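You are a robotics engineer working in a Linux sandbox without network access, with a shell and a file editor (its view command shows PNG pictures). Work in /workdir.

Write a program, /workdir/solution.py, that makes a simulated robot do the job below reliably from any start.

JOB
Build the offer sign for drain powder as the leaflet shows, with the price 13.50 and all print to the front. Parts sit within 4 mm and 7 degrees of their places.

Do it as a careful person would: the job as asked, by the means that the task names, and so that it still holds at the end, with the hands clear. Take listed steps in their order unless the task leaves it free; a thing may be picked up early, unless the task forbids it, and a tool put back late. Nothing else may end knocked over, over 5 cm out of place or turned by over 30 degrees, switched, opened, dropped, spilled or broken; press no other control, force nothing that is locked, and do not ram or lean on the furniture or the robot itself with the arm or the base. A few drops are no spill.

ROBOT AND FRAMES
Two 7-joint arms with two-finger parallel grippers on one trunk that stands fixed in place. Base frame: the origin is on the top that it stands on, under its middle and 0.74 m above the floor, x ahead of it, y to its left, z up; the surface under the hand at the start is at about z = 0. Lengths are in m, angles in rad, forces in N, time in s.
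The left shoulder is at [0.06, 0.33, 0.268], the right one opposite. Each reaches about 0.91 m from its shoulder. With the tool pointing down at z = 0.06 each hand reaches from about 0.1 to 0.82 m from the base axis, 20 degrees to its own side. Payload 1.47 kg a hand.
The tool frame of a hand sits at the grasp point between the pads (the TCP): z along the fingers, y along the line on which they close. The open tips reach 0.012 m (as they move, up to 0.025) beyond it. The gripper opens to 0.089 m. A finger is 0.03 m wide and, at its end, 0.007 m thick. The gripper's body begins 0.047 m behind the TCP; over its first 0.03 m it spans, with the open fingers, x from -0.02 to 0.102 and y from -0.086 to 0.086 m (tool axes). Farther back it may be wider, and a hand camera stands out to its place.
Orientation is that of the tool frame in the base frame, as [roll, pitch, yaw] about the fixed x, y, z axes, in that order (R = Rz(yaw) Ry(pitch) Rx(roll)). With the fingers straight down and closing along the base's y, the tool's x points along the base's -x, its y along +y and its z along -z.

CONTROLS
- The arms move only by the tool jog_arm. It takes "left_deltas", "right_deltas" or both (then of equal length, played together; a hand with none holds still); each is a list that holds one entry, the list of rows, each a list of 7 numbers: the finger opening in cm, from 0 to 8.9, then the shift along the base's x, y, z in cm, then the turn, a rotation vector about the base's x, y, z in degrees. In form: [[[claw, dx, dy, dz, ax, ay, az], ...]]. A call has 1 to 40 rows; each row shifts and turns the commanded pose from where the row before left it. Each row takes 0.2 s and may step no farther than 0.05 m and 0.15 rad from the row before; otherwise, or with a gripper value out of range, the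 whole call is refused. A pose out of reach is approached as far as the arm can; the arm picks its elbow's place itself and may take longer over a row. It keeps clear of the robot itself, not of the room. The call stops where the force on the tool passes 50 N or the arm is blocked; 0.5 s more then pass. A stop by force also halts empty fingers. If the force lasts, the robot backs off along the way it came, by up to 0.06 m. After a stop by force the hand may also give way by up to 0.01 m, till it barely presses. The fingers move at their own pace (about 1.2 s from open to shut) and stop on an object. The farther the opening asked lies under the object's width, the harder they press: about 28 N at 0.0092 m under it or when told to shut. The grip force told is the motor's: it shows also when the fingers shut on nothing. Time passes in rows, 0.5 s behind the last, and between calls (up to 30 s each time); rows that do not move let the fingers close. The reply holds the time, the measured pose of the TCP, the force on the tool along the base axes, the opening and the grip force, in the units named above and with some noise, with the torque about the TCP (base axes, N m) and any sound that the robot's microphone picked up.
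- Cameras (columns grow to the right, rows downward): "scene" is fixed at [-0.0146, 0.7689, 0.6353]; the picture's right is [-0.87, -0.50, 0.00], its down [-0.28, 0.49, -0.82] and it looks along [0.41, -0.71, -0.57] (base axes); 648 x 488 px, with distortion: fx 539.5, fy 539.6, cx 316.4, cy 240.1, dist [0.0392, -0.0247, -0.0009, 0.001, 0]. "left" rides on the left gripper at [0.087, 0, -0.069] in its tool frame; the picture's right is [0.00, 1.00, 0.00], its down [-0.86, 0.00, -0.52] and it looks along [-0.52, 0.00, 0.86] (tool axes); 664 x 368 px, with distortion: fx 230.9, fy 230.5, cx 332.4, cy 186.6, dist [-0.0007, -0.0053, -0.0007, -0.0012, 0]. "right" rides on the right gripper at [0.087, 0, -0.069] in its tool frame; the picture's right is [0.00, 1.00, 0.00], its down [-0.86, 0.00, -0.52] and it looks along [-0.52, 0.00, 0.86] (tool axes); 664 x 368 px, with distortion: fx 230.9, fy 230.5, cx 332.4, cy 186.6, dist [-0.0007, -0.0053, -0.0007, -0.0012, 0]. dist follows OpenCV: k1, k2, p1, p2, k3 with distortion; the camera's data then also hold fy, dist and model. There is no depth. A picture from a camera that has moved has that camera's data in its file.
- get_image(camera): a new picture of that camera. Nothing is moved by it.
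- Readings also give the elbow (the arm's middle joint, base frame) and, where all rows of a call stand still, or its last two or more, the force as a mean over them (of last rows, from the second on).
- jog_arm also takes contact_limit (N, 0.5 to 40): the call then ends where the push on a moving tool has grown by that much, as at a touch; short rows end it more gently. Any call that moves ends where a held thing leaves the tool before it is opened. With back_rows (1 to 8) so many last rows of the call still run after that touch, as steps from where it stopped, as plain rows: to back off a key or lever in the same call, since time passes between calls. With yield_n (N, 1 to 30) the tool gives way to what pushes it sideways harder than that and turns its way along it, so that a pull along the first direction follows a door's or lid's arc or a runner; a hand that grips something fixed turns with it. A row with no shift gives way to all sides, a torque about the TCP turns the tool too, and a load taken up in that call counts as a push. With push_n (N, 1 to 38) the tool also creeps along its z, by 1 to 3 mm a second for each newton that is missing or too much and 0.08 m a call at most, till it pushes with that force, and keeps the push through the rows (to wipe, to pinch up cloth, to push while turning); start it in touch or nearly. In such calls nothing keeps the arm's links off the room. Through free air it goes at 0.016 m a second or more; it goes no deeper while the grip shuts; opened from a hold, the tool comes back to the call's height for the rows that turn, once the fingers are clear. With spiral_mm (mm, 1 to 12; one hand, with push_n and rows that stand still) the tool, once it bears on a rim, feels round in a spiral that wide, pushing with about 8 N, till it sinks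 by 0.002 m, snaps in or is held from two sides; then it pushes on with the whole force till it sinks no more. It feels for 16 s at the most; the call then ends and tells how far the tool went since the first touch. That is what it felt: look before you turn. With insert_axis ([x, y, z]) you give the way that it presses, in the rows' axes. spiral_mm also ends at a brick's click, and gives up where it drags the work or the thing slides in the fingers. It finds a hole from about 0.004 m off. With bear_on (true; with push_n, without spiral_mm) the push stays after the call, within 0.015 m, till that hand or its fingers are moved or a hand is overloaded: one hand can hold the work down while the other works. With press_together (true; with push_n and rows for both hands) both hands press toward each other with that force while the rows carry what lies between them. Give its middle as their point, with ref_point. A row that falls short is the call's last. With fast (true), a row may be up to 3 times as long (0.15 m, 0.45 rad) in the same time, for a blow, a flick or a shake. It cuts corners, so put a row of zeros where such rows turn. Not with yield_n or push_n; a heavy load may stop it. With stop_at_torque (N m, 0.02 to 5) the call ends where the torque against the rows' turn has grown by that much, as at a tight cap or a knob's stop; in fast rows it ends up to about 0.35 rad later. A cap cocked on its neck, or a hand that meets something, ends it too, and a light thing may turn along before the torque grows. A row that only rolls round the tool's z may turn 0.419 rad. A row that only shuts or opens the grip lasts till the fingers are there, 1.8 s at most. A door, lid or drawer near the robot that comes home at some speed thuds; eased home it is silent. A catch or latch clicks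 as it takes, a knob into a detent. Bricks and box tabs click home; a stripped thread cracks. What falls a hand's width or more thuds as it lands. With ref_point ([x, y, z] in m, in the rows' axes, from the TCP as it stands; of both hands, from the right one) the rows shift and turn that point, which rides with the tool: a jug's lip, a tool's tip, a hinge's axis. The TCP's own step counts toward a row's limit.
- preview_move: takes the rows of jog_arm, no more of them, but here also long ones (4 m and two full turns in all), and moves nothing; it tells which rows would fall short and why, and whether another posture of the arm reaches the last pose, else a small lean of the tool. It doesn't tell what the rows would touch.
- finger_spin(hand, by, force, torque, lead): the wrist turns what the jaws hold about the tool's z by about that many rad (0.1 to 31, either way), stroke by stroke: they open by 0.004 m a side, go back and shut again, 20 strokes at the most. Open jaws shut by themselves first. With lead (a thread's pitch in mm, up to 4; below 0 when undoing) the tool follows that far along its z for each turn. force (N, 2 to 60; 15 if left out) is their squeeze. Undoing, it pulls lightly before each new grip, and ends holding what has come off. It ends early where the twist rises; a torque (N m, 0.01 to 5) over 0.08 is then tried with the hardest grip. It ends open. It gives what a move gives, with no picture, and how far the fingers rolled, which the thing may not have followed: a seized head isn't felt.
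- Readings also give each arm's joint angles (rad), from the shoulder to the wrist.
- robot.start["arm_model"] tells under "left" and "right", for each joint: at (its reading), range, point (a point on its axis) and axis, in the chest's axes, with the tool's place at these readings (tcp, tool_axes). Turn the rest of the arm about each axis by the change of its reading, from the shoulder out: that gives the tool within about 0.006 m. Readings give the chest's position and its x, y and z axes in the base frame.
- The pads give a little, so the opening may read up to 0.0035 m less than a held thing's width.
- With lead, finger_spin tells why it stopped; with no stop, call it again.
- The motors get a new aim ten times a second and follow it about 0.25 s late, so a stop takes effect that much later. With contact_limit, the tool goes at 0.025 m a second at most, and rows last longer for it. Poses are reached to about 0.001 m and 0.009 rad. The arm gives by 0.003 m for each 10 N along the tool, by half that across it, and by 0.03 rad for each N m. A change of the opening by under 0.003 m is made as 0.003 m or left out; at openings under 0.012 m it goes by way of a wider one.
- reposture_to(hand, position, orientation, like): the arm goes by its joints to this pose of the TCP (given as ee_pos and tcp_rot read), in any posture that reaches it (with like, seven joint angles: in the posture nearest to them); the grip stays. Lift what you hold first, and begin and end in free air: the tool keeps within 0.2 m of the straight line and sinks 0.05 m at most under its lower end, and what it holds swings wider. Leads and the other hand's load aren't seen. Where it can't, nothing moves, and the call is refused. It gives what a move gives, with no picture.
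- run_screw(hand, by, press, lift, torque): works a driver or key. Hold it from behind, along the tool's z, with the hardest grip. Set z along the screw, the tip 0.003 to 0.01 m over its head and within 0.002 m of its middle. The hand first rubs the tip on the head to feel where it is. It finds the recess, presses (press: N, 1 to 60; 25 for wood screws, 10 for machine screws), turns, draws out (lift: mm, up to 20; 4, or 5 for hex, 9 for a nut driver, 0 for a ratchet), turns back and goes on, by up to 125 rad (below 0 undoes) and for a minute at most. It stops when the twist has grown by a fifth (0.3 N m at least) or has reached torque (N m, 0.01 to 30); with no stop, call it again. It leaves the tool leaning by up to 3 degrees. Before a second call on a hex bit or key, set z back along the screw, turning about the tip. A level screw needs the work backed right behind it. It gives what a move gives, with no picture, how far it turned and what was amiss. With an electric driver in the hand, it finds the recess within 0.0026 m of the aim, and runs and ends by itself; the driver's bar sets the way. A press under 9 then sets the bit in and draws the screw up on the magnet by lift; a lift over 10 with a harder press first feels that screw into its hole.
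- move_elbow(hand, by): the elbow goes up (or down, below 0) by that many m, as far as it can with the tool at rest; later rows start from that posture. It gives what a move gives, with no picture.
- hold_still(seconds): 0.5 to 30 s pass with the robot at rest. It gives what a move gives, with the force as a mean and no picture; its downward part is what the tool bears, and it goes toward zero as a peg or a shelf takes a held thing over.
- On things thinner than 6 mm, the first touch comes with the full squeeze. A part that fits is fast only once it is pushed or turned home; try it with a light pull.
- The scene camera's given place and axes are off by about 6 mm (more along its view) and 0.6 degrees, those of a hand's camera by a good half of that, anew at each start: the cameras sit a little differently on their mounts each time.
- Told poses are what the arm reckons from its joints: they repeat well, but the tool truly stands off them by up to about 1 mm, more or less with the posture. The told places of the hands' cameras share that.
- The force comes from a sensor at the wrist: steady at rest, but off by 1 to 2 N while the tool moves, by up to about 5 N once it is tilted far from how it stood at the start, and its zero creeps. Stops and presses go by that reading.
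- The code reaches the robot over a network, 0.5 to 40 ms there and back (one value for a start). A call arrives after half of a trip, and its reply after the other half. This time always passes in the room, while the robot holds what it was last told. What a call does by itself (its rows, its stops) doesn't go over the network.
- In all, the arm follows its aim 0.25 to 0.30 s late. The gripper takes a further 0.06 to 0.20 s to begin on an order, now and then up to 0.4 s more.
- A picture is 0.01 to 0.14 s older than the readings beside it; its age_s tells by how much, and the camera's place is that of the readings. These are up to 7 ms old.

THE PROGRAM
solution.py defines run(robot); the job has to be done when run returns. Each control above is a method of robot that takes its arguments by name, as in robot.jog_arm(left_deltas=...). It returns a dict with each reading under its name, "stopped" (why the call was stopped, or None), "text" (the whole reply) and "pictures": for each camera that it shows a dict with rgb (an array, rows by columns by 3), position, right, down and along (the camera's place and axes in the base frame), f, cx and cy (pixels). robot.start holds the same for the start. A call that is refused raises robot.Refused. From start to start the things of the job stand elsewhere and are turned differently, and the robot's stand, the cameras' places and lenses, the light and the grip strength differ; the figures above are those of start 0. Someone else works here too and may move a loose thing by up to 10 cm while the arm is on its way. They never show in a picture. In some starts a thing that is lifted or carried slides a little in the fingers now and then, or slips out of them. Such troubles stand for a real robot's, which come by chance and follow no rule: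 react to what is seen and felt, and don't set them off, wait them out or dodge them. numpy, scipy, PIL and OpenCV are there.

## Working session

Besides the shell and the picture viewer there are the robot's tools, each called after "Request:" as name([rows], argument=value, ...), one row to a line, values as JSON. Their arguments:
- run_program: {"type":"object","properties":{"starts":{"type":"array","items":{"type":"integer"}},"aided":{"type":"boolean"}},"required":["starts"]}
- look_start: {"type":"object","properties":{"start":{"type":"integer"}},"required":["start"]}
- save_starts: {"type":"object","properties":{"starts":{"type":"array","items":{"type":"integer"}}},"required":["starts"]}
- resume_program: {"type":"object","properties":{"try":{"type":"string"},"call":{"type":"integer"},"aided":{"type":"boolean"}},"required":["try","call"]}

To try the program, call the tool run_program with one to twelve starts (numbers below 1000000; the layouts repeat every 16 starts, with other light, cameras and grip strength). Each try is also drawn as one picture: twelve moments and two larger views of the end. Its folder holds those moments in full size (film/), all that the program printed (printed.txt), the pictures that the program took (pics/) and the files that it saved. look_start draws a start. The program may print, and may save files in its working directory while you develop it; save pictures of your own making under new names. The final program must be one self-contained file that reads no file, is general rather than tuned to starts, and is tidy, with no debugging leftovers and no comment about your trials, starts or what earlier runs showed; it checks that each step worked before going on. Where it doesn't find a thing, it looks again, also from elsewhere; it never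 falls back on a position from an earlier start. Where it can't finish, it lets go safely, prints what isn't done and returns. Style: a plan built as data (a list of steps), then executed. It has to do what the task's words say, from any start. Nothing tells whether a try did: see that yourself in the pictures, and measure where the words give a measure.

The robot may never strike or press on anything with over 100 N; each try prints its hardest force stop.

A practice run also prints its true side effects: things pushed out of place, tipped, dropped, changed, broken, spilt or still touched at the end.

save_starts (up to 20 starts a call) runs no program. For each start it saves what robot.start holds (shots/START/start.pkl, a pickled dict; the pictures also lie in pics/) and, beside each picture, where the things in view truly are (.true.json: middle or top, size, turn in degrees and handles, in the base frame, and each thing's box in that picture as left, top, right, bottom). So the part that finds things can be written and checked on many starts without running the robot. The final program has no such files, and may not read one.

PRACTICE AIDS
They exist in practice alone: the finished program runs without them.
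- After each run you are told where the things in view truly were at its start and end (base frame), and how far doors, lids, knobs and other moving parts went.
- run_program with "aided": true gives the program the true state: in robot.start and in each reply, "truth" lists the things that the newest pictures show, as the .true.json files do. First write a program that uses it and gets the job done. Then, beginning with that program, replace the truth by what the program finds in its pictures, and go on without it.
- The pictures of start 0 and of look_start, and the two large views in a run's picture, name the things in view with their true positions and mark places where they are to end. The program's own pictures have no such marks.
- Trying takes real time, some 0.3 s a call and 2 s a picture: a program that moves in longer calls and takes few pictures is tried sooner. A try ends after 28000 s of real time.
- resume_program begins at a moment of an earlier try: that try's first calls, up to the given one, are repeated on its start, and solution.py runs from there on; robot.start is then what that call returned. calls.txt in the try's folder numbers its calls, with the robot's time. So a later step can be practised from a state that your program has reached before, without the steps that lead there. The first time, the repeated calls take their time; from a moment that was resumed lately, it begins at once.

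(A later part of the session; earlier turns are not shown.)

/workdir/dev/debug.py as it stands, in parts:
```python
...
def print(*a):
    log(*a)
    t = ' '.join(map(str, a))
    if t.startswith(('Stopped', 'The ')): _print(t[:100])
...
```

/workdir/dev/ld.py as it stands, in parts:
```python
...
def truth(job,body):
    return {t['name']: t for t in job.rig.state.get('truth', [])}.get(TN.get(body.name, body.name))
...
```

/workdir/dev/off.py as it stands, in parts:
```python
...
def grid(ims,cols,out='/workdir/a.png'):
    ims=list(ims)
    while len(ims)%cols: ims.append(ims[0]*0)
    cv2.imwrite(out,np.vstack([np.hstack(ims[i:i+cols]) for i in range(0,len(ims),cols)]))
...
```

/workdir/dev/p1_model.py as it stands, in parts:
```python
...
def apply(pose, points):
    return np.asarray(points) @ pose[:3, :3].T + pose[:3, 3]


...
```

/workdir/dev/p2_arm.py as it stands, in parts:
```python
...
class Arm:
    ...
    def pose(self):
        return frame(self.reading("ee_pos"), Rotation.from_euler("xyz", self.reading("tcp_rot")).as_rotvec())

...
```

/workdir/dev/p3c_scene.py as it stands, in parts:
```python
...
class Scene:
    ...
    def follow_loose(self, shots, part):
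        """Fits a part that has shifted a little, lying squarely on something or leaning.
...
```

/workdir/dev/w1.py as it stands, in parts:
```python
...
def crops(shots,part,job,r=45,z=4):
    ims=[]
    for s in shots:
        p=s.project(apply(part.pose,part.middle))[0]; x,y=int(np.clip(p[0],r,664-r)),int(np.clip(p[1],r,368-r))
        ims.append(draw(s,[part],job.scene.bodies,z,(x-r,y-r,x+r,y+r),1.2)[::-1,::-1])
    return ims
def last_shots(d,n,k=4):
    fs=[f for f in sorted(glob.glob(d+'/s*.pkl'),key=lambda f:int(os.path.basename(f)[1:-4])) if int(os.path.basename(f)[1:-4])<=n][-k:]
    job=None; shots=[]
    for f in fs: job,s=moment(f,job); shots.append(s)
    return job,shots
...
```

```bash
cd /workdir; wc -l dev/p4_job.py; sed -n 1,380p dev/p4_job.py
```

```text
669 dev/p4_job.py


# ---------------------------------------------------------------- the job

class Fitting(NamedTuple):
    """Where a part goes: its foot in the host's frame, how deep the two overlap, how much of it the fingers cover."""
    part: str
    host: str
    seat: tuple
    depth: float
    grip: float


ATTEMPTS = 10
OVERVIEWS = [(0.32, 0.27, -180), (0.25, 0.1, 0)]
FURTHER_VIEWS = [(0.42, 0.1, -180), (0.3, 0.45, 0), (0.3, 0.2, -90), (0.3, 0.2, 90), (0.25, 0.55, -180)]
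BASE_VIEWS = [(0.24, -270), (0.19, -180), (0.17, -90)]
ON_THE_RIM = (0, 4.5)
RIM_TRIES = np.array([(0, 0), ON_THE_RIM, (0, 0), (0, 0.9), (0, -0.9), (1, 0), (-1, 0), (0, 1.8), (0, -1.8),
                      (1, 1), (-1, -1), (1, -1), (-1, 1), (2.2, 0), (-2.2, 0), (0, 2.8), (0, -2.8),
                      (3.4, 0), (-3.4, 0)]) / 1000
DRAWS = np.array([(reach * np.cos(way), reach * np.sin(way), 0)
                  for reach in (0.03, 0.06, 0.09, 0.12, 0.16) for way in np.radians(np.arange(0, 360, 20))])
WIDEST_GRIP, RUN_UP = 0.07, 0.08
TABLE_MIDDLE = (0.33, 0, 0)
TABLE_SPOTS = np.array([(x, y, 0) for x in (0.2, 0.48) for y in (-0.45, -0.15, 0.15, 0.45)])


def span_of(part, hold):
    return np.abs(hold[:3, 1]) @ part.size


def opening_for(span):
    return span + (0.024 if span < 0.02 else 0.018)


def holds_for(size, grip, pitches, shifts):
    """Ways to take a box by its front and back, as the tool's pose in its frame, with a cost; cheapest first."""
    width, _, height = size
    holds = []
    for pitch, shift, flip in itertools.product(np.radians(pitches), shifts, (0, np.pi)):
        if abs(shift) <= max(width / 2 - 0.012, 0):
            depth = min(grip - 0.019 * np.cos(pitch) - 0.016 * np.sin(pitch), 0.04 - 0.04 * pitch)
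            pads = frame((shift, 0, height - depth), (0, 0, flip)) @ DOWN @ frame(turn=(0, pitch, 0))
            holds.append((3 * pitch + 25 * abs(shift) + (25 * shift) ** 2, pads @ frame((0, 0, -PAD_MIDDLE))))
    return sorted(holds, key=lambda each: each[0])


def carrying_holds(part, grip):
    """A thick part is too heavy to be carried by anything but its middle."""
    return holds_for(part.size, grip, (0, 15, 30, 40), (0,) if part.thick else (0, 0.012, -0.012, 0.03, -0.03))


def alike(hold, other):
    off = twist(inverse(hold) @ other)
    return np.linalg.norm(off[:3]) < 0.025 and np.linalg.norm(off[3:]) < 0.1


def rests(part):
    """The poses in which a part lies squarely on the table over the origin, with its size along the room's axes."""
    for turn in Rotation.create_group("O"):
        size = np.abs(turn.as_matrix()) @ part.size
        if turn.as_matrix()[1].sum() > 0:
            yield frame((0, 0, size[2] / 2), turn.as_rotvec()) @ frame(-part.middle), size


def best_rest(part, hold):
    """The rest in which a hold can leave a part nearest to upright: the quarter turns still to go, and its pose."""
    best = np.inf, None
    for rest, _ in rests(part):
        turns = round(1 - rest[2, 2] + abs(rest[2, 1]) * (part.size[0] > WIDEST_GRIP))
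        if turns < best[0] and (rest @ hold)[2, 2] < -0.49:
            lows = [edge_points([block], 1)[:, 2].min() for block in hand_blocks(rest @ hold, 0)]
            if min(lows) > -0.001 and min(lows[:2]) > 0.012:
                best = turns, rest
    return best


def turning_holds(part):
    """Ways to take a part from any side. They cost by the turns that they leave to go, their span and their lever."""
    holds = []
    for rest, size in rests(part):
        shifts = (0, 0.012, -0.012, 0.02, -0.02, 0.04, -0.04)
        for cost, hold in holds_for(size, min(size[2] - 0.0005, 0.036), (0, 25, 45, 60), shifts):
            hold = inverse(rest) @ hold
            lever = np.linalg.norm(apply(hold, (0, 0, PAD_MIDDLE)) - part.middle) * part.size.prod()
            if size[1] < WIDEST_GRIP:
                holds.append((cost + 10 * best_rest(part, hold)[0] + 40 * size[1] + 6e5 * lever, hold))
    return sorted(holds, key=lambda each: each[0])


def pressing_holds(part):
    """Poses of the tool in a lying part's frame, in which the shut fingers are about to bear on its upper side."""
    holds, along = [], np.eye(3)[part.size.argmax()] * part.size
    rise = (part.size / 2 / (np.abs(part.pose[2, :3]) + 1e-6)).min() + 0.004
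    for pitch, share, yaw in itertools.product(np.radians([5, 30, 45, 60]), (0, 0.3, -0.3), range(0, 360, 30)):
        tip = hand_down(*apply(part.pose, part.middle + share * along) + (0, 0, rise), np.radians(yaw))
        pose = tip @ frame(turn=(0, pitch, 0)) @ frame((0.016, 0, -finger_reach(0)))
        holds.append((pitch + 4 * abs(share), inverse(part.pose) @ pose))
    return sorted(holds, key=lambda each: each[0])


def slides_freely(blocks, draw, things):
    """Whether blocks stay clear of things on a straight way, or as clear as they are."""
    shifts = np.linspace(0, draw, int(np.linalg.norm(draw) / 0.008) + 2)[:, None]
    gaps = np.minimum(*(distances((edge_points(moving, 0.02) + way).reshape(-1, 3), still).reshape(len(way), -1).min(1)
                        for moving, way, still in [(blocks, shifts, things), (things, -shifts, blocks)]))
    return gaps[1:].min() > np.clip(gaps[0] - 0.001, -0.001, 0.01)


class Pickup(NamedTuple):
    """Where the part in hand came from, and the tool's pose in its frame as it was gripped."""
    parent: Body
    place: np.ndarray
    hold: np.ndarray

    @property
    def pose(self):
        return self.place if self.parent is None else self.parent.pose @ self.place


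class Job:
    def __init__(self, robot):
        self.rig, self.scene = Rig(robot), Scene()
        self.arms, self.kit = list(self.rig.arms.values()), self.scene.kit
        self.pickup = None

    # ------------------------------------------------------------ getting about

    def held_by(self, arm):
        return next((body for body in self.kit.values() if body.parent is arm), None)

    def surroundings(self, part):
        return self.scene.blocks(part) + [self.scene.leaflet] * (self.scene.leaflet is not None)

    def tallest(self, but=None):
        return max([0.13] + [edge_points([block], 1)[:, 2].max() for block in self.scene.blocks(but)])

    def clear_height(self, pose, part=None, hold=None):
        """The height of the TCP at which a hand, and the part it holds so, pass just over all of the kit."""
        hand = hand_blocks(pose, 0) + (part.blocks(pose @ inverse(hold)) if part else [])
        return self.tallest(part) + (0.035 if part else 0.02) + pose[2, 3] - edge_points(hand, 1)[:, 2].min()

    def may_graze_leaflet(self, arm, route):
        if self.scene.leaflet is None:
            return True
        part = self.held_by(arm)
        hand = edge_points(hand_blocks(np.eye(4), arm.claw) + (part.blocks(part.place) if part else []), 0.03)
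        return distances(np.vstack([apply(pose, hand) for pose in arm.sweep(route)]), [self.scene.leaflet]).min() < 0.06

    def cross(self, arm, goal):
        """Takes a hand with its load over all things to a pose."""
        part = self.held_by(arm)
        load = (part, inverse(part.place)) if part else ()
        height = max(self.clear_height(pose, *load) for pose in (arm.pose, goal)) + (0.055 if part else 0.07)
        arm.rise(height)
        route = arm.route(goal, height)
        if self.may_graze_leaflet(arm, route):
            height += max(LEAFLET_TOP - self.tallest(part) - 0.02, 0)
            arm.rise(height)
            route = arm.route(goal, height)
        for pose, posture in route:
            arm.swing(pose, posture)
        arm.set_claw(arm.claw)

    def park(self, arm):
        if not arm.is_at(arm.parking, 0.01, 0.1):
            self.cross(arm, arm.parking)

    def travel(self, arm, goal):
        self.park(arm.other)
        self.cross(arm, goal)

    # ------------------------------------------------------------ looking

    def look(self, arm):
        return Shot(self.rig.call("get_image", camera=arm.side)["pictures"][arm.side], arm)

    def looks(self, views):
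        """A picture from each pair of arm and pose that can be reached."""
        for arm, pose in views:
            if np.isfinite(arm.postures_for([pose])[1]):
                try:
                    self.travel(arm, pose)
                except NoWay:
                    continue
                yield self.look(arm)

    def overviews(self, arms, spots):
        return [(arm, hand_down(x, arm.sign * y, 0.4, np.radians(yaw))) for arm in arms for x, y, yaw in spots]

    def nearer_first(self, spot):
        return sorted(self.arms, key=lambda arm: -arm.sign * spot[1])

    def views_round(self, spot, height):
        """Views from a height of a spot on the table, from four sides."""
        return [(arm, hand_down(*spot[:2], height, yaw) @ frame((0.4 * height - 0.08, 0, 0)))
                for arm in self.nearer_first(spot) for yaw in np.radians([-180, 0, -90, 90])]

    def front_views(self, place, height):
        """Views of the front of what stands at a place, at a height."""
        views = []
        for arm, slope, side in itertools.product(self.nearer_first(place[:3, 3]), (42, 30), (0, 25, -25)):
            pose = (place @ frame((0, 0, height), (0, 0, np.radians(90 + side))) @ DOWN
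                    @ frame(turn=(0, np.radians(25 - slope), 0)) @ frame((0.033, 0, -0.22)))
            views.append((arm, raised(pose, max(self.clear_height(pose) - pose[2, 3], 0))))
        return views

    def find(self, body, shots, views):
        """Locates a body in the pictures at hand or, failing that, in new ones from the views."""
        more = self.looks(views)
        while len(shots) < 2 or not self.scene.search(shots, body):
            shot = next(more, None)
            if shot is None:
                raise Trouble(f"the {body.name} is not to be found")
            shots = [*shots[-2:], shot]

    def find_again(self, arm, root):
        """Looks round for a thing that is not where it was."""
        if not root.thick:
            return self.recover(root)
        self.find(root, [], self.views_round(root.pose[:3, 3], 0.4)
                  + self.overviews([arm, arm.other], OVERVIEWS + FURTHER_VIEWS))

    def examine(self, body, test, height=0.03, views=8):
        """Looks at a body's front, from so many places at the most, till a picture passes a test."""
        for _ in range(3):
            for shot in itertools.islice(self.looks(self.front_views(body.pose, height)), views):
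                if not self.scene.follow(shot, body.root):
                    self.find_again(shot.arm, body.root)
                    break
                if test(shot):
                    return True
            else:
                break
        return False

    def calibrate(self, arm):
        """Measures how a camera sits on its hand, from views of the base. Returns the pictures."""
        base = self.kit["base"]
        for _ in range(3):
            arm.mount, arm.calibrated = np.eye(4), False
            shots = list(self.looks(self.overviews([arm], OVERVIEWS)))
            self.find(base, shots, self.overviews([arm], FURTHER_VIEWS))
            x, y = base.pose[:2, 3]
            close = list(self.looks([(arm, hand_down(x, y, z, np.radians(yaw))) for z, yaw in BASE_VIEWS]))
            self.scene.calibrate(shots + close)
            if close and all(least_match(shot, [base], self.scene.bodies) > 0.5 for shot in close):
                return shots + close
        raise Trouble(f"the {arm.side} camera's views of the base do not agree")

    def survey(self):
        """Finds all things and reads their print."""
        for arm in self.arms:
            arm.rise(0.33)
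        shots = [shot for arm in self.arms for shot in self.calibrate(arm)]
        for name in ("head", "card holder", "figure holder", "post holder"):
            self.find(self.kit[name], shots, self.overviews(self.arms[::-1], FURTHER_VIEWS))
        self.scene.calibrate(shots, NARROW)
        ahead = [shot for shot in shots if shot.camera[0, 2] > 0.4 and shot.camera[2, 3] > 0.4]
        self.scene.leaflet = seek_leaflet(ahead, self.scene.bodies)
        if not (any(map(self.scene.read_cards, shots)) or self.examine(self.kit["card holder"], self.scene.read_cards)):
            raise Trouble("the product cards cannot be told apart")
        if not self.examine(self.kit["figure holder"], self.scene.read_figures):
            raise Trouble("the figures cannot be read")

    # ------------------------------------------------------------ taking

    def choose_hold(self, part, holds, places, refused=(), run_up=0, shut=False, limit=np.inf):
        """The cost, the arm and the hold that serve best at all these poses of a part.
        With a run-up, the hand comes down so far behind each and goes on along its fingers."""
        things, choice = self.surroundings(part), (limit, None, None)
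        for cost, hold in holds:
            if cost >= choice[0]:
                break
            ends = [place @ hold for place in places]
            if ends[0][2, 2] > -0.45:
                continue
            ways = []
            for end in ends:
                start = end @ frame((0, 0, -run_up))
                heights = np.linspace(start[2, 3], self.clear_height(end, part, hold) + 0.055, 4)
                ways.append([end] * (run_up > 0) + [at_height(start, z) for z in heights])
            opening = 0 if shut else opening_for(span_of(part, hold))
            gap = min(gap_between(hand_blocks(raised(pose, 0.006), opening), [*things, TABLE])
                      for pose in (sum(ways, []) if run_up else ends))
            if run_up and not shut:
                gap = min(gap, gap_between(hand_blocks(raised(ends[0], 0.006), span_of(part, hold)), things) + 0.002)
            for arm in self.arms:
                if gap < 0.002 or any(arm is other and alike(hold, same) for other, same in refused):
                    continue
                total = cost + 100 * max(0.012 - gap, 0)
                for way in ways:
                    if total < choice[0]:
                        total += arm.postures_for(way, things)[1]
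                if total < choice[0]:
                    choice = total, arm, hold
        return choice

    def choices(self, part, holds, places, refused, run_up=0, shut=False):
        """Pairs of arm and hold from the best on. Each joins the refused, so that its like is not given again."""
        while (choice := self.choose_hold(part, holds, places, refused, run_up, shut)[1:])[0]:
            refused.append(choice)
            yield choice

    def approach(self, arm, part, hold):
        """Brings the open fingers round a part, looking on the way whether it is still there."""
        grasp, root = part.pose @ hold, part.root
        arm.set_claw(opening_for(span_of(part, hold)))
        self.travel(arm, at_height(grasp, self.clear_height(grasp)))
        if not arm.can_move(grasp):
            raise NoWay(f"the {arm.side} hand does not get down to the {part.name}")
        for lift in (0.04, 0):
            if not self.scene.follow(self.look(arm), root):
                self.find_again(arm, root)
                raise Trouble(f"the {root.name} was not where it had been")
            if not alike(part.pose @ hold, grasp):
                raise Trouble(f"the {root.name} stands otherwise than it seemed")
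            goal = raised(part.pose @ hold, lift)
            arm.move(at_height(goal, arm.aim[2, 3]))
            arm.move(goal, contact_limit=6)

    def grip(self, part, holds, seats=()):
        """Closes on a part in a hold that also serves at its seats. Returns the arm, or None if there is no hold."""
        for arm, hold in self.choices(part, holds, [part.pose, *seats], []):
            try:
                self.approach(arm, part, hold)
            except NoWay:
                continue
            if self.close_on(arm, part, hold):
                return arm
            self.find_again(arm, part.root)
            raise Trouble(f"the fingers did not close on the {part.name}")
        return None

    def close_on(self, arm, part, hold):
        """Shuts the fingers, and opens them again unless they have the part. Returns whether they have."""
        arm.span = span_of(part, hold)
        arm.set_claw(0)
        if not arm.loaded:
            arm.set_claw(min(max(opening_for(arm.span), arm.width + 0.01), OPEN))
            return False
        self.pickup = Pickup(part.parent, part.place, hold)
        off = twist(inverse(arm.pose) @ part.pose @ hold) * (1, 0, 1, 0, 1, 0)
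        part.put(arm.pose @ frame(off[:3], off[3:]) @ inverse(hold), arm)
        return True

    def way_out(self, arm, part, holds, seat):
        """The short, free, straight way along the table to where one of the holds serves best."""
        things = self.fixtures(part)
        blocks = part.blocks() + hand_blocks(raised(arm.aim, 0.006), opening_for(arm.span))
        best, way = np.inf, None
        for draw in DRAWS:
            cost = 20 * np.linalg.norm(draw)
            shifts = [frame(draw * share) for share in (0.25, 0.5, 0.75, 1)]
            if (cost < best and (shifts[-1] @ part.pose)[0, 3] > 0.03 and slides_freely(blocks, draw, things)
                    and np.isfinite(arm.postures_for([shift @ arm.aim for shift in shifts])[1])):
                cost += self.choose_hold(part, holds, [shifts[-1] @ part.pose, seat])[0]
                if cost < best and arm.can_move(shifts[-1] @ arm.aim):
                    best, way = cost, shifts[-1]
        return way

    def draw_out(self, part, fitting, seat):
        """Takes a part that stands in a corner by one end, and slides it to where it can be picked up."""
        arm = self.grip(part, holds_for(part.size, fitting.grip, (0, 20, 40, 55), np.arange(-0.072, 0.073, 0.012)))
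        if arm is None:
            raise Trouble(f"no hand reaches the {part.name}")
        way = self.way_out(arm, part, carrying_holds(part, fitting.grip), seat)
        if way is not None:
            arm.feel(raised(way @ arm.aim, 0.001), 8)
        self.let_go(arm, part, None, levelled(part.pose))

    def take(self, part, fitting, fussy):
        """Picks a part up and lifts it clear; if fussy, only while it stays deep in the fingers."""
        holds, seat = carrying_holds(part, fitting.grip), self.kit[fitting.host].pose @ frame(fitting.seat)
        arm = self.grip(part, holds, [seat])
        if arm is None and part.parent is None:
            self.draw_out(part, fitting, seat)
            arm = self.grip(part, holds, [seat])
        if arm is None:
```

```bash
cd /workdir; sed -n 381,900p dev/p4_job.py
```

```text
            raise Trouble(f"no hand can carry the {part.name} to its seat")
        grasp, before = arm.aim.copy(), self.look(arm)
        arm.move(raised(grasp, 0.035), contact_limit=12)
        self.check_hold(arm, part)
        if self.scene.has_slid(before, self.look(arm), part) and fussy:
            self.lower(arm, part, grasp)
            raise Trouble(f"the {part.name} slid in the fingers as it was lifted")
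        arm.rise(self.clear_height(arm.aim, part, inverse(part.place)))
        self.check_hold(arm, part)

    def check_hold(self, arm, part):
        if not arm.loaded:
            raise Trouble(f"the {part.name} has left the fingers")

    def let_go(self, arm, part, parent, place):
        arm.set_claw(opening_for(arm.span))
        part.parent, part.place = parent, place
        arm.move(raised(arm.aim, 0.06))

    def lower(self, arm, part, grasp):
        """Lowers the part in hand till it stands where it came from, and lets go."""
        arm.feel(raised(grasp, -0.008), 6, 0.0015)
        self.let_go(arm, part, self.pickup.parent, self.pickup.place)

    def put_back(self, arm, part, low=False):
        grasp = self.pickup.pose @ self.pickup.hold
        if not (low and self.glide(arm, part, grasp)):
            self.travel(arm, at_height(grasp, self.clear_height(grasp, part, inverse(part.place))))
        arm.feel(at_height(grasp, min(grasp[2, 3] + 0.05, arm.aim[2, 3])), 6)
        self.lower(arm, part, grasp)

    # ------------------------------------------------------------ after a fall

    def seek(self, arm, part, fitting):
        """Finds a part that is out of the fingers where it came from or in its seat, or else recovers it."""
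        home, seat, spot = self.pickup[:2], (self.kit[fitting.host], frame(fitting.seat)), arm.pose[:3, 3]
        near_home = np.linalg.norm(spot[:2] - (self.pickup.pose @ self.pickup.hold)[:2, 3]) < 0.03
        part.parent, part.place = home
        arm.rise(self.clear_height(arm.pose))
        arm.set_claw(OPEN)
        for part.parent, part.place in [home, seat] if near_home else [seat, home]:
            if part.parent and self.examine(part, lambda shot: self.scene.shows_front(shot, part), views=3):
                return
        part.put(None)
        self.recover(part, spot)

    def circle(self, part):
        """Pictures of a part from its four sides, however it lies."""
        middle, level = apply(part.pose, part.middle), part.pose[:2, np.abs(part.pose[2, :3]).argmin()]
        sides = [frame(middle, (0, 0, np.arctan2(*level[::-1]) + k * np.pi / 2)) for k in range(4)]
        return [shot for side in sides for shot in itertools.islice(self.looks(self.front_views(side, 0)), 1)]

    def find_fallen(self, part, spot):
        """Looks for a part where it is thought to be, round a spot, then all over the table. Returns close views."""
        spots = iter([spot, *sorted(TABLE_SPOTS, key=lambda each: np.linalg.norm(each - spot))])
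        while not (part.located and self.scene.follow_loose(shots := self.circle(part), part)):
            spot = next(spots, None)
            if spot is None:
                raise Lost(f"the {part.name} has fallen and is not to be found")
            self.scene.search_fallen(list(itertools.islice(self.looks(self.views_round(spot, 0.3)), 4)), part)
        return shots

    def fixtures(self, part):
        return [*self.surroundings(part), *TRUNK, *(arm.column() for arm in self.arms)]

    def most_open(self, part, spots):
        """The order of spots on the table from the roomy, central and near ones on."""
        room = np.minimum(distances(spots, self.fixtures(part)), 0.12)
        remote = sum(np.linalg.norm((spots - spot)[:, :2], axis=1) for spot in (TABLE_MIDDLE, part.pose[:3, 3]))
        return np.argsort(0.15 * remote - room)

    def open_places(self, arm, part, hold, holds):
        """Poses in the open, in the best rest, where an arm can set a part down and one of the holds takes it on."""
        turns, rest = best_rest(part, hold)
        spots, things = np.mgrid[0.22:0.55:0.04, -0.44:0.45:0.04, 0:1].reshape(3, -1).T, self.surroundings(part)
        for spot in spots[self.most_open(part, spots)[:60:3]]:
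            places = [frame(spot, (0, 0, yaw)) @ rest for yaw in np.radians(np.arange(0, 360, 45))]
            for place in sorted(places, key=lambda each: np.linalg.norm(turn_between(part.pose, each))):
                if (gap_between(part.blocks(place), things) > 0.03
                        and self.choose_hold(part, [(0, hold)], [place], [(arm.other, hold)])[0] < 3
                        and self.choose_hold(part, holds, [place], (), RUN_UP, limit=10 * max(turns, 1) - 1)[1]):
                    yield place

    def glide(self, arm, part, goal):
        """Carries a part straight to over a pose of the hand, as low as things allow. Returns whether it could."""
        start, things = arm.aim, self.surroundings(part)
        shift, turn = (goal - start)[:3, 3] * (1, 1, 0), turn_between(start, goal)
        line = [frame(start[:3, 3] + share * shift, share * turn) @ frame(-start[:3, 3]) @ start
                for share in np.linspace(0, 1, 16)]
        for lift in (0, 0.03, 0.06, 0.1):
            way = [raised(pose, lift) for pose in line]
            loads = (hand_blocks(pose, arm.width) + part.blocks(pose @ part.place) for pose in way)
            if (all(gap_between(load, [*things, TABLE], 0.02) > 0.015 for load in loads)
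                    and np.isfinite(arm.postures_for(way, things)[1])):
                arm.move(way[0])
                if arm.can_move(way[-1]):
                    arm.move(way[-1])
                    return True
        return False

    def reach_in(self, part, holds, places, refused, shut=False):
        """Brings the first hand that gets there along its fingers to a part; at a flat one, on down to a touch.
        Returns the arm and the hold, or None."""
        flat = shut or part.size[np.abs(part.pose[2, :3]).argmax()] < 0.015
        for arm, hold in itertools.islice(self.choices(part, holds, places, refused, RUN_UP, shut), 6):
            goal, span = part.pose @ hold, 0 if shut else span_of(part, hold)
            start = goal @ frame((0, 0, -RUN_UP))
            with suppress(NoWay):
                arm.set_claw(0 if shut else opening_for(span))
                self.travel(arm, at_height(start, self.clear_height(start)))
                arm.move(start, contact_limit=6)
                if not arm.can_move(goal):
                    continue
                if arm.feel(raised(goal, 0.008), 6) or arm.feel(raised(goal, -0.01 * flat), 3, 0.0012):
                    # The tips come forward as they close.
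                    arm.move(arm.aim @ frame((0, 0, min(finger_reach(arm.claw) - finger_reach(span) + 0.002, 0))))
                return arm, hold
        return None

    def turn_over(self, arm, hold, part, holds):
        """Takes a part as it lies and sets it down in the open, as near to upright as the hold allows."""
        origin, opening, start = part.pose, arm.claw, part.pose @ hold @ frame((0, 0, -RUN_UP))
        if not self.close_on(arm, part, hold) or arm.feel(raised(arm.aim, 0.005), 12) or arm.feel(start, 12):
            arm.set_claw(opening)
            part.put(origin)
            arm.move(start, contact_limit=12)
            raise Trouble("it did not come along")
        for place in itertools.chain(self.open_places(arm, part, hold, holds), [origin]):
            self.pickup = Pickup(None, place, inverse(part.place))
            with suppress(NoWay):
                return self.put_back(arm, part, low=True)
        raise Trouble("it cannot be set down")

    def drag(self, part, holds, passed):
        """Draws a part that no hand can take to where one can, under shut fingers; passes over so many ways."""
        things, presses, refused = self.fixtures(part), pressing_holds(part), []
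        draws = [draw for draw in DRAWS[self.most_open(part, apply(part.pose, part.middle) + DRAWS)]
                 if slides_freely(part.blocks(raised(part.pose, 0.004)), draw, things)]
        draws = np.roll(draws, -passed, axis=0)
        useful = (draw for draw in draws[:20:2] if self.choose_hold(part, holds, [frame(draw) @ part.pose], (), RUN_UP)[1])
        for draw in itertools.chain(useful, draws):
            if reached := self.reach_in(part, presses, [part.pose, frame(draw) @ part.pose], refused, shut=True):
                arm = reached[0]
                part.put(frame(arm.rub(draw)) @ part.pose)
                arm.move(arm.aim @ frame((0, 0, -RUN_UP)), contact_limit=12)
                return arm.set_claw(OPEN)
        raise Lost(f"the {part.name} has fallen out of reach")

    def recover(self, part, spot=None):
        """Finds a fallen part and, a quarter turn at a time, stands it upright on the table."""
        holds, refused, drags = turning_holds(part), [], itertools.count()
        for _ in range(3 * ATTEMPTS):
            shots = self.find_fallen(part, part.pose[:3, 3] if part.located else spot)
            if self.scene.read_print(shots, part) and part.pose[2, 2] > 0.995 and part.pose[2, 3] < 0.004:
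                return part.put(levelled(part.pose))
            try:
                if reached := self.reach_in(part, holds, [part.pose], refused):
                    self.turn_over(*reached, part, holds)
                else:
                    self.drag(part, holds, next(drags))
                refused.clear()
            except Trouble as trouble:
                if isinstance(trouble, Lost) or (part.parent and part.parent.loaded):
                    raise Lost(trouble) from None
                print(f"While standing the {part.name} up: {trouble}.")
                if arm := part.parent:
                    spot = arm.pose[:3, 3]
                    part.put(None)
                    arm.set_claw(OPEN)
        raise Lost(f"the {part.name} has fallen and no hand gets it upright")

    # ------------------------------------------------------------ fitting

    def sight_host(self, shot, part, host):
        self.check_hold(shot.arm, part)
        if part.thick and not self.scene.follow_held(shot, part, 0.02, 0.25):
            self.put_back(shot.arm, part)
            raise Trouble(f"the {part.name} had shifted in the fingers")
        if not self.scene.follow(shot, host.root):
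            self.find_again(shot.arm, host.root)
            raise Trouble(f"the {host.root.name} was not where it had been")

    def insert(self, part, fitting):
        """Brings a held part over its seat and lowers it till it stands deep in it."""
        arm, host, rim = part.parent, self.kit[fitting.host], fitting.depth

        def tool_at(height, aside=(0, 0)):
            return host.pose @ frame(np.add(fitting.seat, (*aside, height))) @ inverse(part.place)

        def foot_height():
            return (inverse(host.pose) @ part.pose)[2, 3] - fitting.seat[2]

        high = self.clear_height(tool_at(0), part, inverse(part.place))
        sides = (0.09, -0.09) if part.thick else (0,)
        shot = next(self.looks([(arm, at_height(tool_at(0, (0, side)), high)) for side in sides]), None)
        if shot is None:
            raise Trouble(f"the {arm.side} hand does not reach the {host.name}")
        self.sight_host(shot, part, host)
        for attempt, aside in enumerate(RIM_TRIES):
            arm.move(at_height(tool_at(0, aside), arm.aim[2, 3]))
            if not arm.feel(tool_at(rim + 0.012, aside), 6):
                if not part.thick:
                    self.sight_host(self.look(arm), part, host)
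                arm.move(at_height(tool_at(0, aside), arm.aim[2, 3]))
                if not (arm.feel(tool_at(rim + 0.007, aside), 6) or arm.feel(tool_at(-0.01, aside), 4, 0.0012)):
                    raise Trouble(f"the {part.name} did not meet the {host.name}")
            arm.push_on(tool_at(-0.01)[2, 3])
            self.check_hold(arm, part)
            if foot_height() < rim - 0.006:
                return
            if attempt == 1:
                # A part that has slid in the fingers stops high even in its seat; the rim tells how low it hangs.
                part.put(raised(part.pose, min(rim - foot_height(), 0)), arm)
            arm.move(raised(arm.aim, 0.01 if attempt else rim + 0.008))
        if part.thick:
            self.put_back(arm, part)
        raise Trouble(f"the {part.name} did not go in")

    def assemble(self, fitting):
        """Fits a part; after a mishap it finds out how things stand and goes on from there."""
        part, host = self.kit[fitting.part], self.kit[fitting.host]
        for attempt in range(ATTEMPTS):
            try:
                if isinstance(part.parent, Arm) and not part.parent.loaded:
                    self.seek(part.parent, part, fitting)
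                if part.parent is not host and not isinstance(part.parent, Arm):
                    self.take(part, fitting, fussy=attempt < ATTEMPTS / 2)
                if part.parent is not host:
                    arm = part.parent
                    self.insert(part, fitting)
                    self.let_go(arm, part, host, frame(fitting.seat))
                    shot = self.look(arm)
                    if not (self.scene.follow(shot, host.root) and self.scene.shows(shot, part)):
                        self.seek(arm, part, fitting)
            except Trouble as trouble:
                if isinstance(trouble, Lost) or not part.located:
                    raise
                print(f"While fitting the {part.name}: {trouble}.")
            if part.parent is host:
                if any(other.host == part.name for other in FITTINGS):
                    self.scene.wobbly.append(part)
                return
        raise Trouble(f"it failed {ATTEMPTS} times")

    def inspect(self):
        """Looks from the front for every part of the sign, and reads the price."""
        unseen = {fitting.part for fitting in FITTINGS}

        def all_seen(shot):
            unseen.difference_update([name for name in unseen if self.scene.shows_front(shot, self.kit[name])])
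            return not unseen

        if not self.examine(self.kit["base"], all_seen, height=0.15, views=4):
            raise Trouble(f"no picture shows these in their places: {', '.join(sorted(unseen))}")

    def withdraw(self, arm):
        """Sets down what a hand still holds and takes it out of the way."""
        part = self.held_by(arm)
        if part and arm.loaded:
            self.put_back(arm, part)
        self.park(arm)


PRICE = "1350"
FITTINGS = [Fitting("drain powder card", "base", (0, -0.04, 0.014), 0.0105, 0.035),
            Fitting("post", "base", (0, 0.012, 0.014), 0.028, 0.05),
            Fitting("head", "post", (0, 0, 0.1), 0.02, 0.036),
            *(Fitting(f"figure {figure}", "head", (x, TILE_ROW, 0.026), 0.014, 0.045)
              for figure, x in zip(PRICE, TILE_SLOTS)),
            Fitting("offer card", "head", (0, CARD_ROW, 0.024), 0.016, 0.059)]
PLAN = [("find the parts", Job.survey, ()),
        *((f"fit the {fitting.part}", Job.assemble, (fitting,)) for fitting in FITTINGS),
        ("check the sign", Job.inspect, ())]


def run(robot):
    job = Job(robot)
    for done, (task, action, arguments) in enumerate(PLAN):
        try:
            action(job, *arguments)
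        except Trouble as trouble:
            print(f"Stopped: {trouble}. Not done: {', '.join(step[0] for step in PLAN[done:])}.")
            break
        print(f"Done: {task}.")
    for arm in job.arms:
        try:
            job.withdraw(arm)
        except Trouble as trouble:
            print(f"The {arm.side} hand is not clear: {trouble}.")
```

```bash
cd /workdir; cat dev/w1.py dev/ld.py dev/debug.py dev/build.sh dev/x_inject.py dev/one.sh dev/sum.sh dev/rec.sh dev/ed.py; ls runs/043_start70 | head; ls runs/043_start70/*.pkl | wc -l
```

```text
# w1.py RUNDIR partname n n n : crops round the part with its outline at the pose of the last moment
exec(open('/workdir/dev/ld.py').read())
def crops(shots,part,job,r=45,z=4):
    ims=[]
    for s in shots:
        p=s.project(apply(part.pose,part.middle))[0]; x,y=int(np.clip(p[0],r,664-r)),int(np.clip(p[1],r,368-r))
        ims.append(draw(s,[part],job.scene.bodies,z,(x-r,y-r,x+r,y+r),1.2)[::-1,::-1])
    return ims
def last_shots(d,n,k=4):
    fs=[f for f in sorted(glob.glob(d+'/s*.pkl'),key=lambda f:int(os.path.basename(f)[1:-4])) if int(os.path.basename(f)[1:-4])<=n][-k:]
    job=None; shots=[]
    for f in fs: job,s=moment(f,job); shots.append(s)
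    return job,shots
if sys.argv[0].endswith('w1.py'):
    job,shots=last_shots(sys.argv[1],int(sys.argv[3])); part=job.kit[sys.argv[2]]
    print(truth(job,part)); job.scene.follow_loose(shots,part); grid(crops(shots,part,job,60 if part.size.max()>.1 else 40,3 if part.size.max()>.1 else 4),4)
import sys, pickle, glob, os
os.environ['OMP_NUM_THREADS']='1'
import numpy as np, cv2
src=''.join(open(f'/workdir/dev/{p}').read() for p in sorted(os.listdir('/workdir/dev')) if p[0]=='p' and p[1].isdigit() and p.endswith('.py'))
exec(compile(src,'sol','exec'))
np.set_printoptions(precision=1, suppress=True, linewidth=200)
TN = {'base': 'sign base', 'head': 'sign head', 'post': 'sign post', **{f'figure {d}': f'figure {w} tile' for d, w in zip('0123578', 'zero one two three five seven eight'.split())}}
class FakeRobot:
    class Refused(Exception): pass
def moment(path, job=None):
    d=pickle.load(open(path,'rb'))
    if job is None:
        r=FakeRobot(); r.start=d['state']; job=Job(r)
    job.rig.state=dict(d['state'])
    old=list(job.kit.values()) if not hasattr(job,'_orig') else job._orig
    job._orig=old
    fresh=make_kit()
    job.kit.clear()
    for name,boxes,slots,par,place in d['kit']:
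        twin=fresh.get(name) or make_kit()['tile 0' if name.startswith('figure ') else 'product card 0']
        twin.name=name; job.kit[name]=twin
    for name,boxes,slots,par,place in d['kit']:
        b=job.kit[name]; b.place=place; b.parent=None if par is None else job.rig.arms.get(par) or job.kit[par]
    job.scene.leaflet=d.get('leaflet'); job.scene.wobbly=[job.kit[n] for n in d['wobbly']]
    for a in job.arms:
        a.mount,a.calibrated=d['mounts'][a.side]; a.aim=a.pose
    shot=Shot(d['pic'],job.rig.arms[d['side']])
    return job,shot
def truth(job,body):
    return {t['name']: t for t in job.rig.state.get('truth', [])}.get(TN.get(body.name, body.name))
def versus(job, body):
    t = truth(job,body)
    if not t or not body.located: return ''
    c = apply(body.pose, (0, 0, t['size'][2] / 2))
    return f"{body.name} err {(c - t['centre']) * 1000} yaw {(np.degrees(heading(body.pose)) - t['yaw'] + 90) % 180 - 90:.1f} tilt {t['tilt']}"
def draw(shot, bodies, allb, scale=2, crop=None, gain=1.6):
    im=cv2.resize(np.clip(shot.lens['rgb']*gain,0,255).astype(np.uint8),None,fx=scale,fy=scale,interpolation=cv2.INTER_CUBIC)
    for b in bodies:
        t=trace(shot,b,allb,1.5)
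        px=shot.project(apply(shot.pose_of(b),t.points))[0]
        for p in px: cv2.circle(im,tuple(int(round(v)) for v in (p+.5)*scale-.5),1,(0,255,0),-1)
    if crop: x0,y0,x1,y1=crop; im=im[y0*scale:y1*scale,x0*scale:x1*scale]
    return im
def grid(ims,cols,out='/workdir/a.png'):
    h=max(i.shape[0] for i in ims); w=max(i.shape[1] for i in ims)
    G=np.zeros((h*((len(ims)+cols-1)//cols),w*cols,3),np.uint8)
    for k,i in enumerate(ims): G[k//cols*h:k//cols*h+i.shape[0],k%cols*w:k%cols*w+i.shape[1]]=i
    cv2.imwrite(out,G[...,::-1])


# ======== DEBUG
import pickle, time
np.set_printoptions(precision=1, suppress=True, linewidth=200)
TN = {'base': 'sign base', 'head': 'sign head', 'post': 'sign post', **{f'figure {d}': f'figure {w} tile' for d, w in zip('0123578', 'zero one two three five seven eight'.split())}}
import builtins
_print = builtins.print
def log(*a):
    with open('log.txt', 'a') as f: _print(*a, file=f)
def print(*a):
    log(*a)
    t = ' '.join(map(str, a))
    if t.startswith(('Stopped', 'The ')): _print(t[:100])
_call = Rig.call
def call(self, control, **a):
    self.n = getattr(self, 'n', 0) + 1
    r = _call(self, control, **a)
    if r.get('stopped'):
        side = a.get('hand') or ('left' if 'left_deltas' in a else 'right')
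        print(f'   [{self.n}] {control} STOP {r["stopped"][:75]}', np.array(r.get(f'{side}_wrist_force', [0])), np.array(r[f'{side}_ee_pos']) * 1000, 'w', r[f'{side}_gripper_width'], 't', r['t'])
    for line in r.get('text', '').split('\n'):
        if 'sound' in line.lower(): print(f'   [{self.n}]', line)
    return r
Rig.call = call
def versus(job, body):
    t = {t['name']: t for t in job.rig.state.get('truth', [])}.get(TN.get(body.name, body.name))
    if not t or not body.located: return ''
    c = apply(body.pose, (0, 0, t['size'][2] / 2))
    return f"{body.name} err {(c - t['centre']) * 1000} yaw {(np.degrees(heading(body.pose)) - t['yaw'] + 90) % 180 - 90:.1f} tilt {t['tilt']}"
_init = Job.__init__
def init(self, robot):
    global JOB
    JOB = self; _init(self, robot); self.rig.n = 0
Job.__init__ = init
_look = Job.look
def look(self, arm):
    s = _look(self, arm)
    ref = lambda p: None if p is None else p.name if isinstance(p, Body) else p.side
    pickle.dump({'pic': s.lens, 'state': {k: v for k, v in self.rig.state.items() if k != 'pictures'}, 'side': arm.side, 'leaflet': self.scene.leaflet,
                 'kit': [(b.name, [tuple(x) for x in b.boxes], [tuple(x) for x in b.slots], ref(b.parent), b.place) for b in self.kit.values()], 'wobbly': [b.name for b in self.scene.wobbly],
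                 'mounts': {a.side: (a.mount, a.calibrated) for a in self.arms}}, open(f's{self.rig.n:03d}.pkl', 'wb'))
    h = self.held_by(arm)
    if h: print(f'   [{self.rig.n}] held', versus(self, h), 'w', arm.width)
    return s
Job.look = look
def wrap(cls, name, say):
    f = getattr(cls, name)
    def g(self, *a, **k):
        r = f(self, *a, **k); t = say(self, r, *a)
        if t: print(f'   [{JOB.rig.n}] {name}', t)
        return r
    setattr(cls, name, g)
_follow = Scene.follow
def follow(self, shot, root):
    p = root.pose; ok = _follow(self, shot, root); tr = [root] + [w for w in self.wobbly if w.root is root]
    print(f'   [{JOB.rig.n}] follow', ok, root.name, 'by', (root.pose - p)[:3, 3] * 1000, f'{least_match(shot, tr, self.bodies):.2f}', *[f'{versus(JOB, b)} |' for b in tr])
    return ok
Scene.follow = follow
wrap(Scene, 'search', lambda s, r, shots, b: f'{r} {b.name} {s.rating(shots, b) if b.located else 0:.2f} {versus(JOB, b)}')
wrap(Scene, 'shows', lambda s, r, shot, b: f'{r} {b.name} {outline_match([shot], b, s.bodies)[0]:.2f} {versus(JOB, b)}')
wrap(Scene, 'shows_front', lambda s, r, shot, b: b.name.startswith('figure') and f'{r} {b.name} {(lambda x: x if x is None else x * 100)(figure_scores(shot, b, s.bodies))}')
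wrap(Scene, 'follow_held', lambda s, r, shot, b, *a: f'{r} {outline_match([shot], b, [])[0]:.2f} {versus(JOB, b)}')
wrap(Scene, 'has_slid', lambda s, r, a, b, part: f'{r} {part.name}')
_approach = Job.approach
def approach(self, arm, part, hold):
    print(f'   [{self.rig.n}] choose_hold {part.name} {arm.side} shift {(hold @ frame((0, 0, PAD_MIDDLE)))[0, 3] * 1000:.0f} pitch {np.degrees(np.arccos(-hold[2, 2])):.0f} x {hold[0, 0]:.0f}')
    return _approach(self, arm, part, hold)
Job.approach = approach
wrap(Job, 'way_out', lambda s, r, *a: f'DRAW {r if r is None else r[:2, 3] * 1000}')
wrap(Job, 'insert', lambda s, r, part, f: f"{((inverse(s.kit[f.host].pose) @ part.pose)[:3, 3] - f.seat) * 1000} t {s.rig.state['t']}")
wrap(Job, 'may_graze_leaflet', lambda s, r, *a: r and s.scene.leaflet is not None and 'GRAZE')
wrap(Job, 'survey', lambda s, r: 'leaflet ' + ('NONE' if s.scene.leaflet is None else f'{s.scene.leaflet[0][:2, 3] * 1000} {np.degrees(heading(s.scene.leaflet[0])):.0f}'))
wrap(Job, 'put_back', lambda s, r, *a: f'PUTBACK {s.pickup.pose[:2, 3] * 1000}')
wrap(Job, 'seek', lambda s, r, arm, part, f: f'SEEK found {part.name} in {part.parent and part.parent.name}')
wrap(Arm, 'can_move', lambda s, r, g: not r and f'CANNOT {s.side} {g[:3, 3] * 1000}')
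_swing = Arm.swing
def swing(self, goal, posture, splits=2):
    if splits < 2: print(f'   [{self.rig.n}] SPLIT', splits, self.joints, posture)
    try: _swing(self, goal, posture, splits)
    except NoWay as t:
        print(f'   [{self.rig.n}] NOWAY', self.side, goal[:3, 3] * 1000, goal[:3, 2], str(t)[:150], self.pose[:3, 3] * 1000); raise
    if not self.is_at(goal, 0.003, 0.02): print(f'   [{self.rig.n}] INEXACT', self.side, goal[:3, 3] * 1000, self.pose[:3, 3] * 1000, np.degrees(turn_between(self.pose, goal)), self.rig.state['text'][:200])
Arm.swing = swing
def lie(job, b):
    if not b.located: return 'NOT FOUND'
    t = {t['name']: t for t in job.rig.state.get('truth', [])}.get(TN.get(b.name, b.name)); c = apply(b.pose, b.middle)
    return f"{b.name} at {c * 1000} up {b.pose[2, :3]}" + (f" err {(c - t['centre']) * 1000} tilt {np.degrees(np.arccos(np.clip(b.pose[2, 2], -1, 1))):.0f}/{t['tilt']}" if t else ' unseen')
wrap(Scene, 'search_fallen', lambda s, r, shots, b: 'REC ' + lie(JOB, b))
wrap(Scene, 'follow_loose', lambda s, r, shots, b: f'REC {r} {len(shots)} shots {outline_match(shots, b, s.bodies)[0] if r else 0:.2f}')
wrap(Scene, 'read_print', lambda s, r, shots, b: f'REC {r} {max([0] + [print_match(x, b, s.bodies) for x in shots]):.2f} ' + lie(JOB, b))
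_turn_over = Job.turn_over
def turn_over(self, arm, hold, part, holds):
    print(f'   [{self.rig.n}] turn_over REC {arm.side} w{span_of(part, hold) * 1000:.0f} pitch {np.degrees(np.arccos(min(1, -(part.pose @ hold)[2, 2]))):.0f} left {best_rest(part, hold)[0]}')
    return _turn_over(self, arm, hold, part, holds)
Job.turn_over = turn_over
wrap(Arm, 'rub', lambda s, r, d: f'REC {d * 1000} {r * 1000} {s.reading("wrist_force")}')
wrap(Job, 'glide', lambda s, r, *a: f'REC {r}')
wrap(Job, 'drag', lambda s, r, part, h, n: 'REC ' + lie(s, part))
_set_claw = Arm.set_claw
def set_claw(self, o):
    w = self.width; _set_claw(self, o)
    if o == 0 and w > .002 and self.width < w - .002: print(f'   [{self.rig.n}] shut {self.width} z {self.pose[2, 3]:.4f}')
Arm.set_claw = set_claw
wrap(Job, 'close_on', lambda s, r, arm, part, hold: f'{r} w {arm.width}')
def true(job, b):
    t = {t['name']: t for t in job.rig.state.get('truth', [])}.get(TN.get(b.name, b.name))
    return f"{np.array(t['centre']) * 1000} t{t['tilt']}" if t else '-'
_let_go = Job.let_go
def let_go(self, arm, part, parent, place):
    before, thought = true(self, part), apply(part.pose, part.middle) * 1000
    _let_go(self, arm, part, parent, place)
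    if parent is None: print(f'   [{self.rig.n}] DOWN REC', thought, before, '>', true(self, part))
Job.let_go = let_go
_run = run
def run(robot):
    try: _run(robot)
    except Exception as e:
        import traceback; log('Stopped CRASH', traceback.format_exc()); _print('CRASH', repr(e)[:150])
#!/bin/bash
cd /workdir
cat dev/p1_model.py dev/p2_arm.py dev/p3_vision.py dev/p3b_fallen.py dev/p3c_scene.py dev/p4_job.py > solution.py
if [ "$1" = dbg ]; then cat dev/debug.py >> solution.py; fi
python3 -c "import ast;ast.parse(open('solution.py').read())" && wc -l solution.py

# ======== deliberate drops
_insert = Job.insert
ODDS = {'post': .2, 'head': .4, 'figure 1': .8, 'figure 3': .7, 'figure 5': .4, 'figure 0': .3}
def insert(self, part, f):
    if not hasattr(self, 'rng'):
        self.rng = np.random.default_rng(int(abs(self.rig.robot.start['pictures']['left']['rgb'].sum())))
    rng = self.rng
    if rng.random() < ODDS.pop(part.name, 0):
        arm = part.parent
        way = (self.kit[f.host].pose[:3, 3] - arm.aim[:3, 3]) * (1, 1, 0)
        pose = raised(frame(way * rng.uniform(0.05, 0.9)) @ arm.aim, 0.055)
        self.travel(arm, pose @ frame(turn=(0, rng.uniform(0, .2), rng.uniform(-.3, .3))) @ frame(turn=(rng.uniform(-.3, .3) * part.thick, 0, 0)))
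        arm.claw = part.size[1] + 0.02
        for _ in range(2):
            if arm.width < arm.claw - .005: arm.jog([[arm.claw * 100, *(way / np.linalg.norm(way) * 2.5), 0, 0, 0]] * 2)
        raise Trouble('INJECTED')
    return _insert(self, part, f)
Job.insert = insert
#!/bin/bash
# one.sh RUN START [lines]: short recovery log of one start
/workdir/dev/rec.sh $1 | awk -v s=$2 '/^==/{p=($0 ~ "start" s " ")} p' | grep -vE "SPLIT|close_on|follow_loose|shut 0.0 z 0.3" | sed -E 's/ (at|up|tilt|pitch) / /g; s/reposture_to STOP.*left the tool.*\] \[/SLIP [/; s/jog_arm STOP.*left the tool.*\] \[/SLIPJ [/' | cut -c1-95 | tail -${3:-45}
#!/bin/bash
# summary of the logs of a run number
for d in $(ls -d /workdir/runs/$1_start* | sort -t t -k3 -V); do echo "== $(basename $d) $(grep -sc '^Done' $d/log.txt) done; stops $(grep -sc STOP $d/log.txt) graze $(grep -sc GRAZE $d/log.txt)"; grep -sE "left the tool|INEXACT|DRAW|NOWAY|CANNOT|(follow|shows|search|held) False|NONE|While|Stopped|PUTBACK|SEEK|sound|not clear|REC|SPLIT|close_on False|shut " $d/log.txt | cut -c1-${2:-200}; done
#!/bin/bash
# short recovery log of a run number
/workdir/dev/sum.sh $1 170 | grep -vE "shows False|follow_loose REC True|PUTBACK|SEEK|CANNOT|^While|sound|search False" | sed -E 's/ +/ /g; s/REC //; s/figure /f/; s/search_fallen/S/; s/read_print/R/; s/turn_over/T/; s/\[ /[/g; s/ \]/]/g; s/([0-9])\.([] ])/\1\2/g; s/([0-9]{2})\.[0-9]/\1/g; s/-0([] ])/0\1/g'
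A='/workdir/dev/p2_arm.py'; J='/workdir/dev/p4_job.py'; S='/workdir/dev/p3c_scene.py'; V='/workdir/dev/p3_vision.py'; M='/workdir/dev/p1_model.py'; F='/workdir/dev/p3b_fallen.py'; D='/workdir/dev/debug.py'
def sub(path, old, new):
    s=open(path).read(); assert s.count(old)==1, (path, old, s.count(old))
    open(path,'w').write(s.replace(old,new))
def between(path, a, b, new):
    s=open(path).read(); i=s.index(a); j=s.index(b,i); open(path,'w').write(s[:i]+new+s[j:])
calls.txt
film
film.png
log.txt
pics
printed.txt
s011.pkl
s014.pkl
s018.pkl
s024.pkl
159
```

```bash
cd /workdir; cat > /tmp/b.py <<'EOF'
exec(open('/workdir/dev/w1.py').read())
import time
_fit=fit
job,shots=last_shots('runs/043_start70',729); part=job.kit['figure 3']
print(truth(job,part)); print(apply(part.pose,part.middle)*1000, part.pose[2,:3]*100)
grid(crops(shots,part,job,40,4),4)
om=outline_match
def outline_match(s,b,bs):
    r=om(s,b,bs)
    if b is part: print('  match',np.round(r,2),apply(part.pose,part.middle)*1000,part.pose[2,:3]*100)
    return r
np.set_printoptions(precision=2)
print(job.scene.follow_loose(shots,part))
EOF
OMP_NUM_THREADS=1 python3 /tmp/b.py; dev/one.sh 043 70 200 | grep -nE "\[(6[5-9]|7[0-9])[0-9]\]" | head -30
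```

```text
{'name': 'figure three tile', 'centre': [0.15, 0.408, 0.003], 'size': [0.034, 0.005, 0.066], 'yaw': -133.0, 'tilt': 90, 'foot_top_z': [0.0, 0.005]}
[148.9 408.6   2.2] [   0. -100.   -0.]
  match [  0.62 458.89] [149.88 408.08   4.38] [-13.76 -99.05   0.69]
  match [  0.62 458.9 ] [149.91 408.04   4.35] [-13.73 -99.05   0.7 ]
  match [  0.52 460.1 ] [150.43 407.78   2.33] [   0. -100.   -0.]
  match [  0.52 460.07] [150.49 407.71   2.31] [   0. -100.   -0.]
False
27: [679] S f3 [233 375 5.1] [-0.2 1 0.1] err [0.4 -2.3 2.1] 86/90
28: [699] R True 0.33 f3 [233 377 2.2] [0 -1 0] err [0.5 -0.7 -0.8] 90/90
29: [700] shut 0.0 z 0.2539
30: [709] PUSH None [0.5, 0.1, 3.4]
31: [711] drag f3 [148 408 2.2] [0 -1 0] err [-1.1 0.6 -0.8] 90/90
32: [729] R True 0.30 f3 [149 408 4.3] [-0.1 -1 0] err [-0.1 0 1.3] 90/90
33: [730] shut 0.0 z 0.2542
34: [739] PUSH None [-0.5, 1.9, 4.3]
35: [741] drag f3 [154 379 4.3] [-0.1 -1 0] err [0.6 -0.8 1.3] 90/90
36: [758] R True 0.31 f3 [155 379 3.4] [-0.2 -1 0] err [1 -0.9 0.4] 90/90
37: [759] shut 0.0 z 0.2541
38: [768] PUSH None [-0.4, 1.4, 3.7]
39: [770] drag f3 [161 350 3.4] [-0.2 -1 0] err [1.1 -0.8 0.4] 90/90
40: [787] R True 0.32 f3 [160 350 3.4] [-0.1 -1 0] err [0.9 -0.5 0.4] 90/90
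41: [788] shut 0.0 z 0.2545
42: [796] PUSH None [0.7, -2.7, 4.8]
43: [798] drag f3 [156 379 3.4] [-0.1 -1 0] err [-34 -13 0.4] 90/90
```

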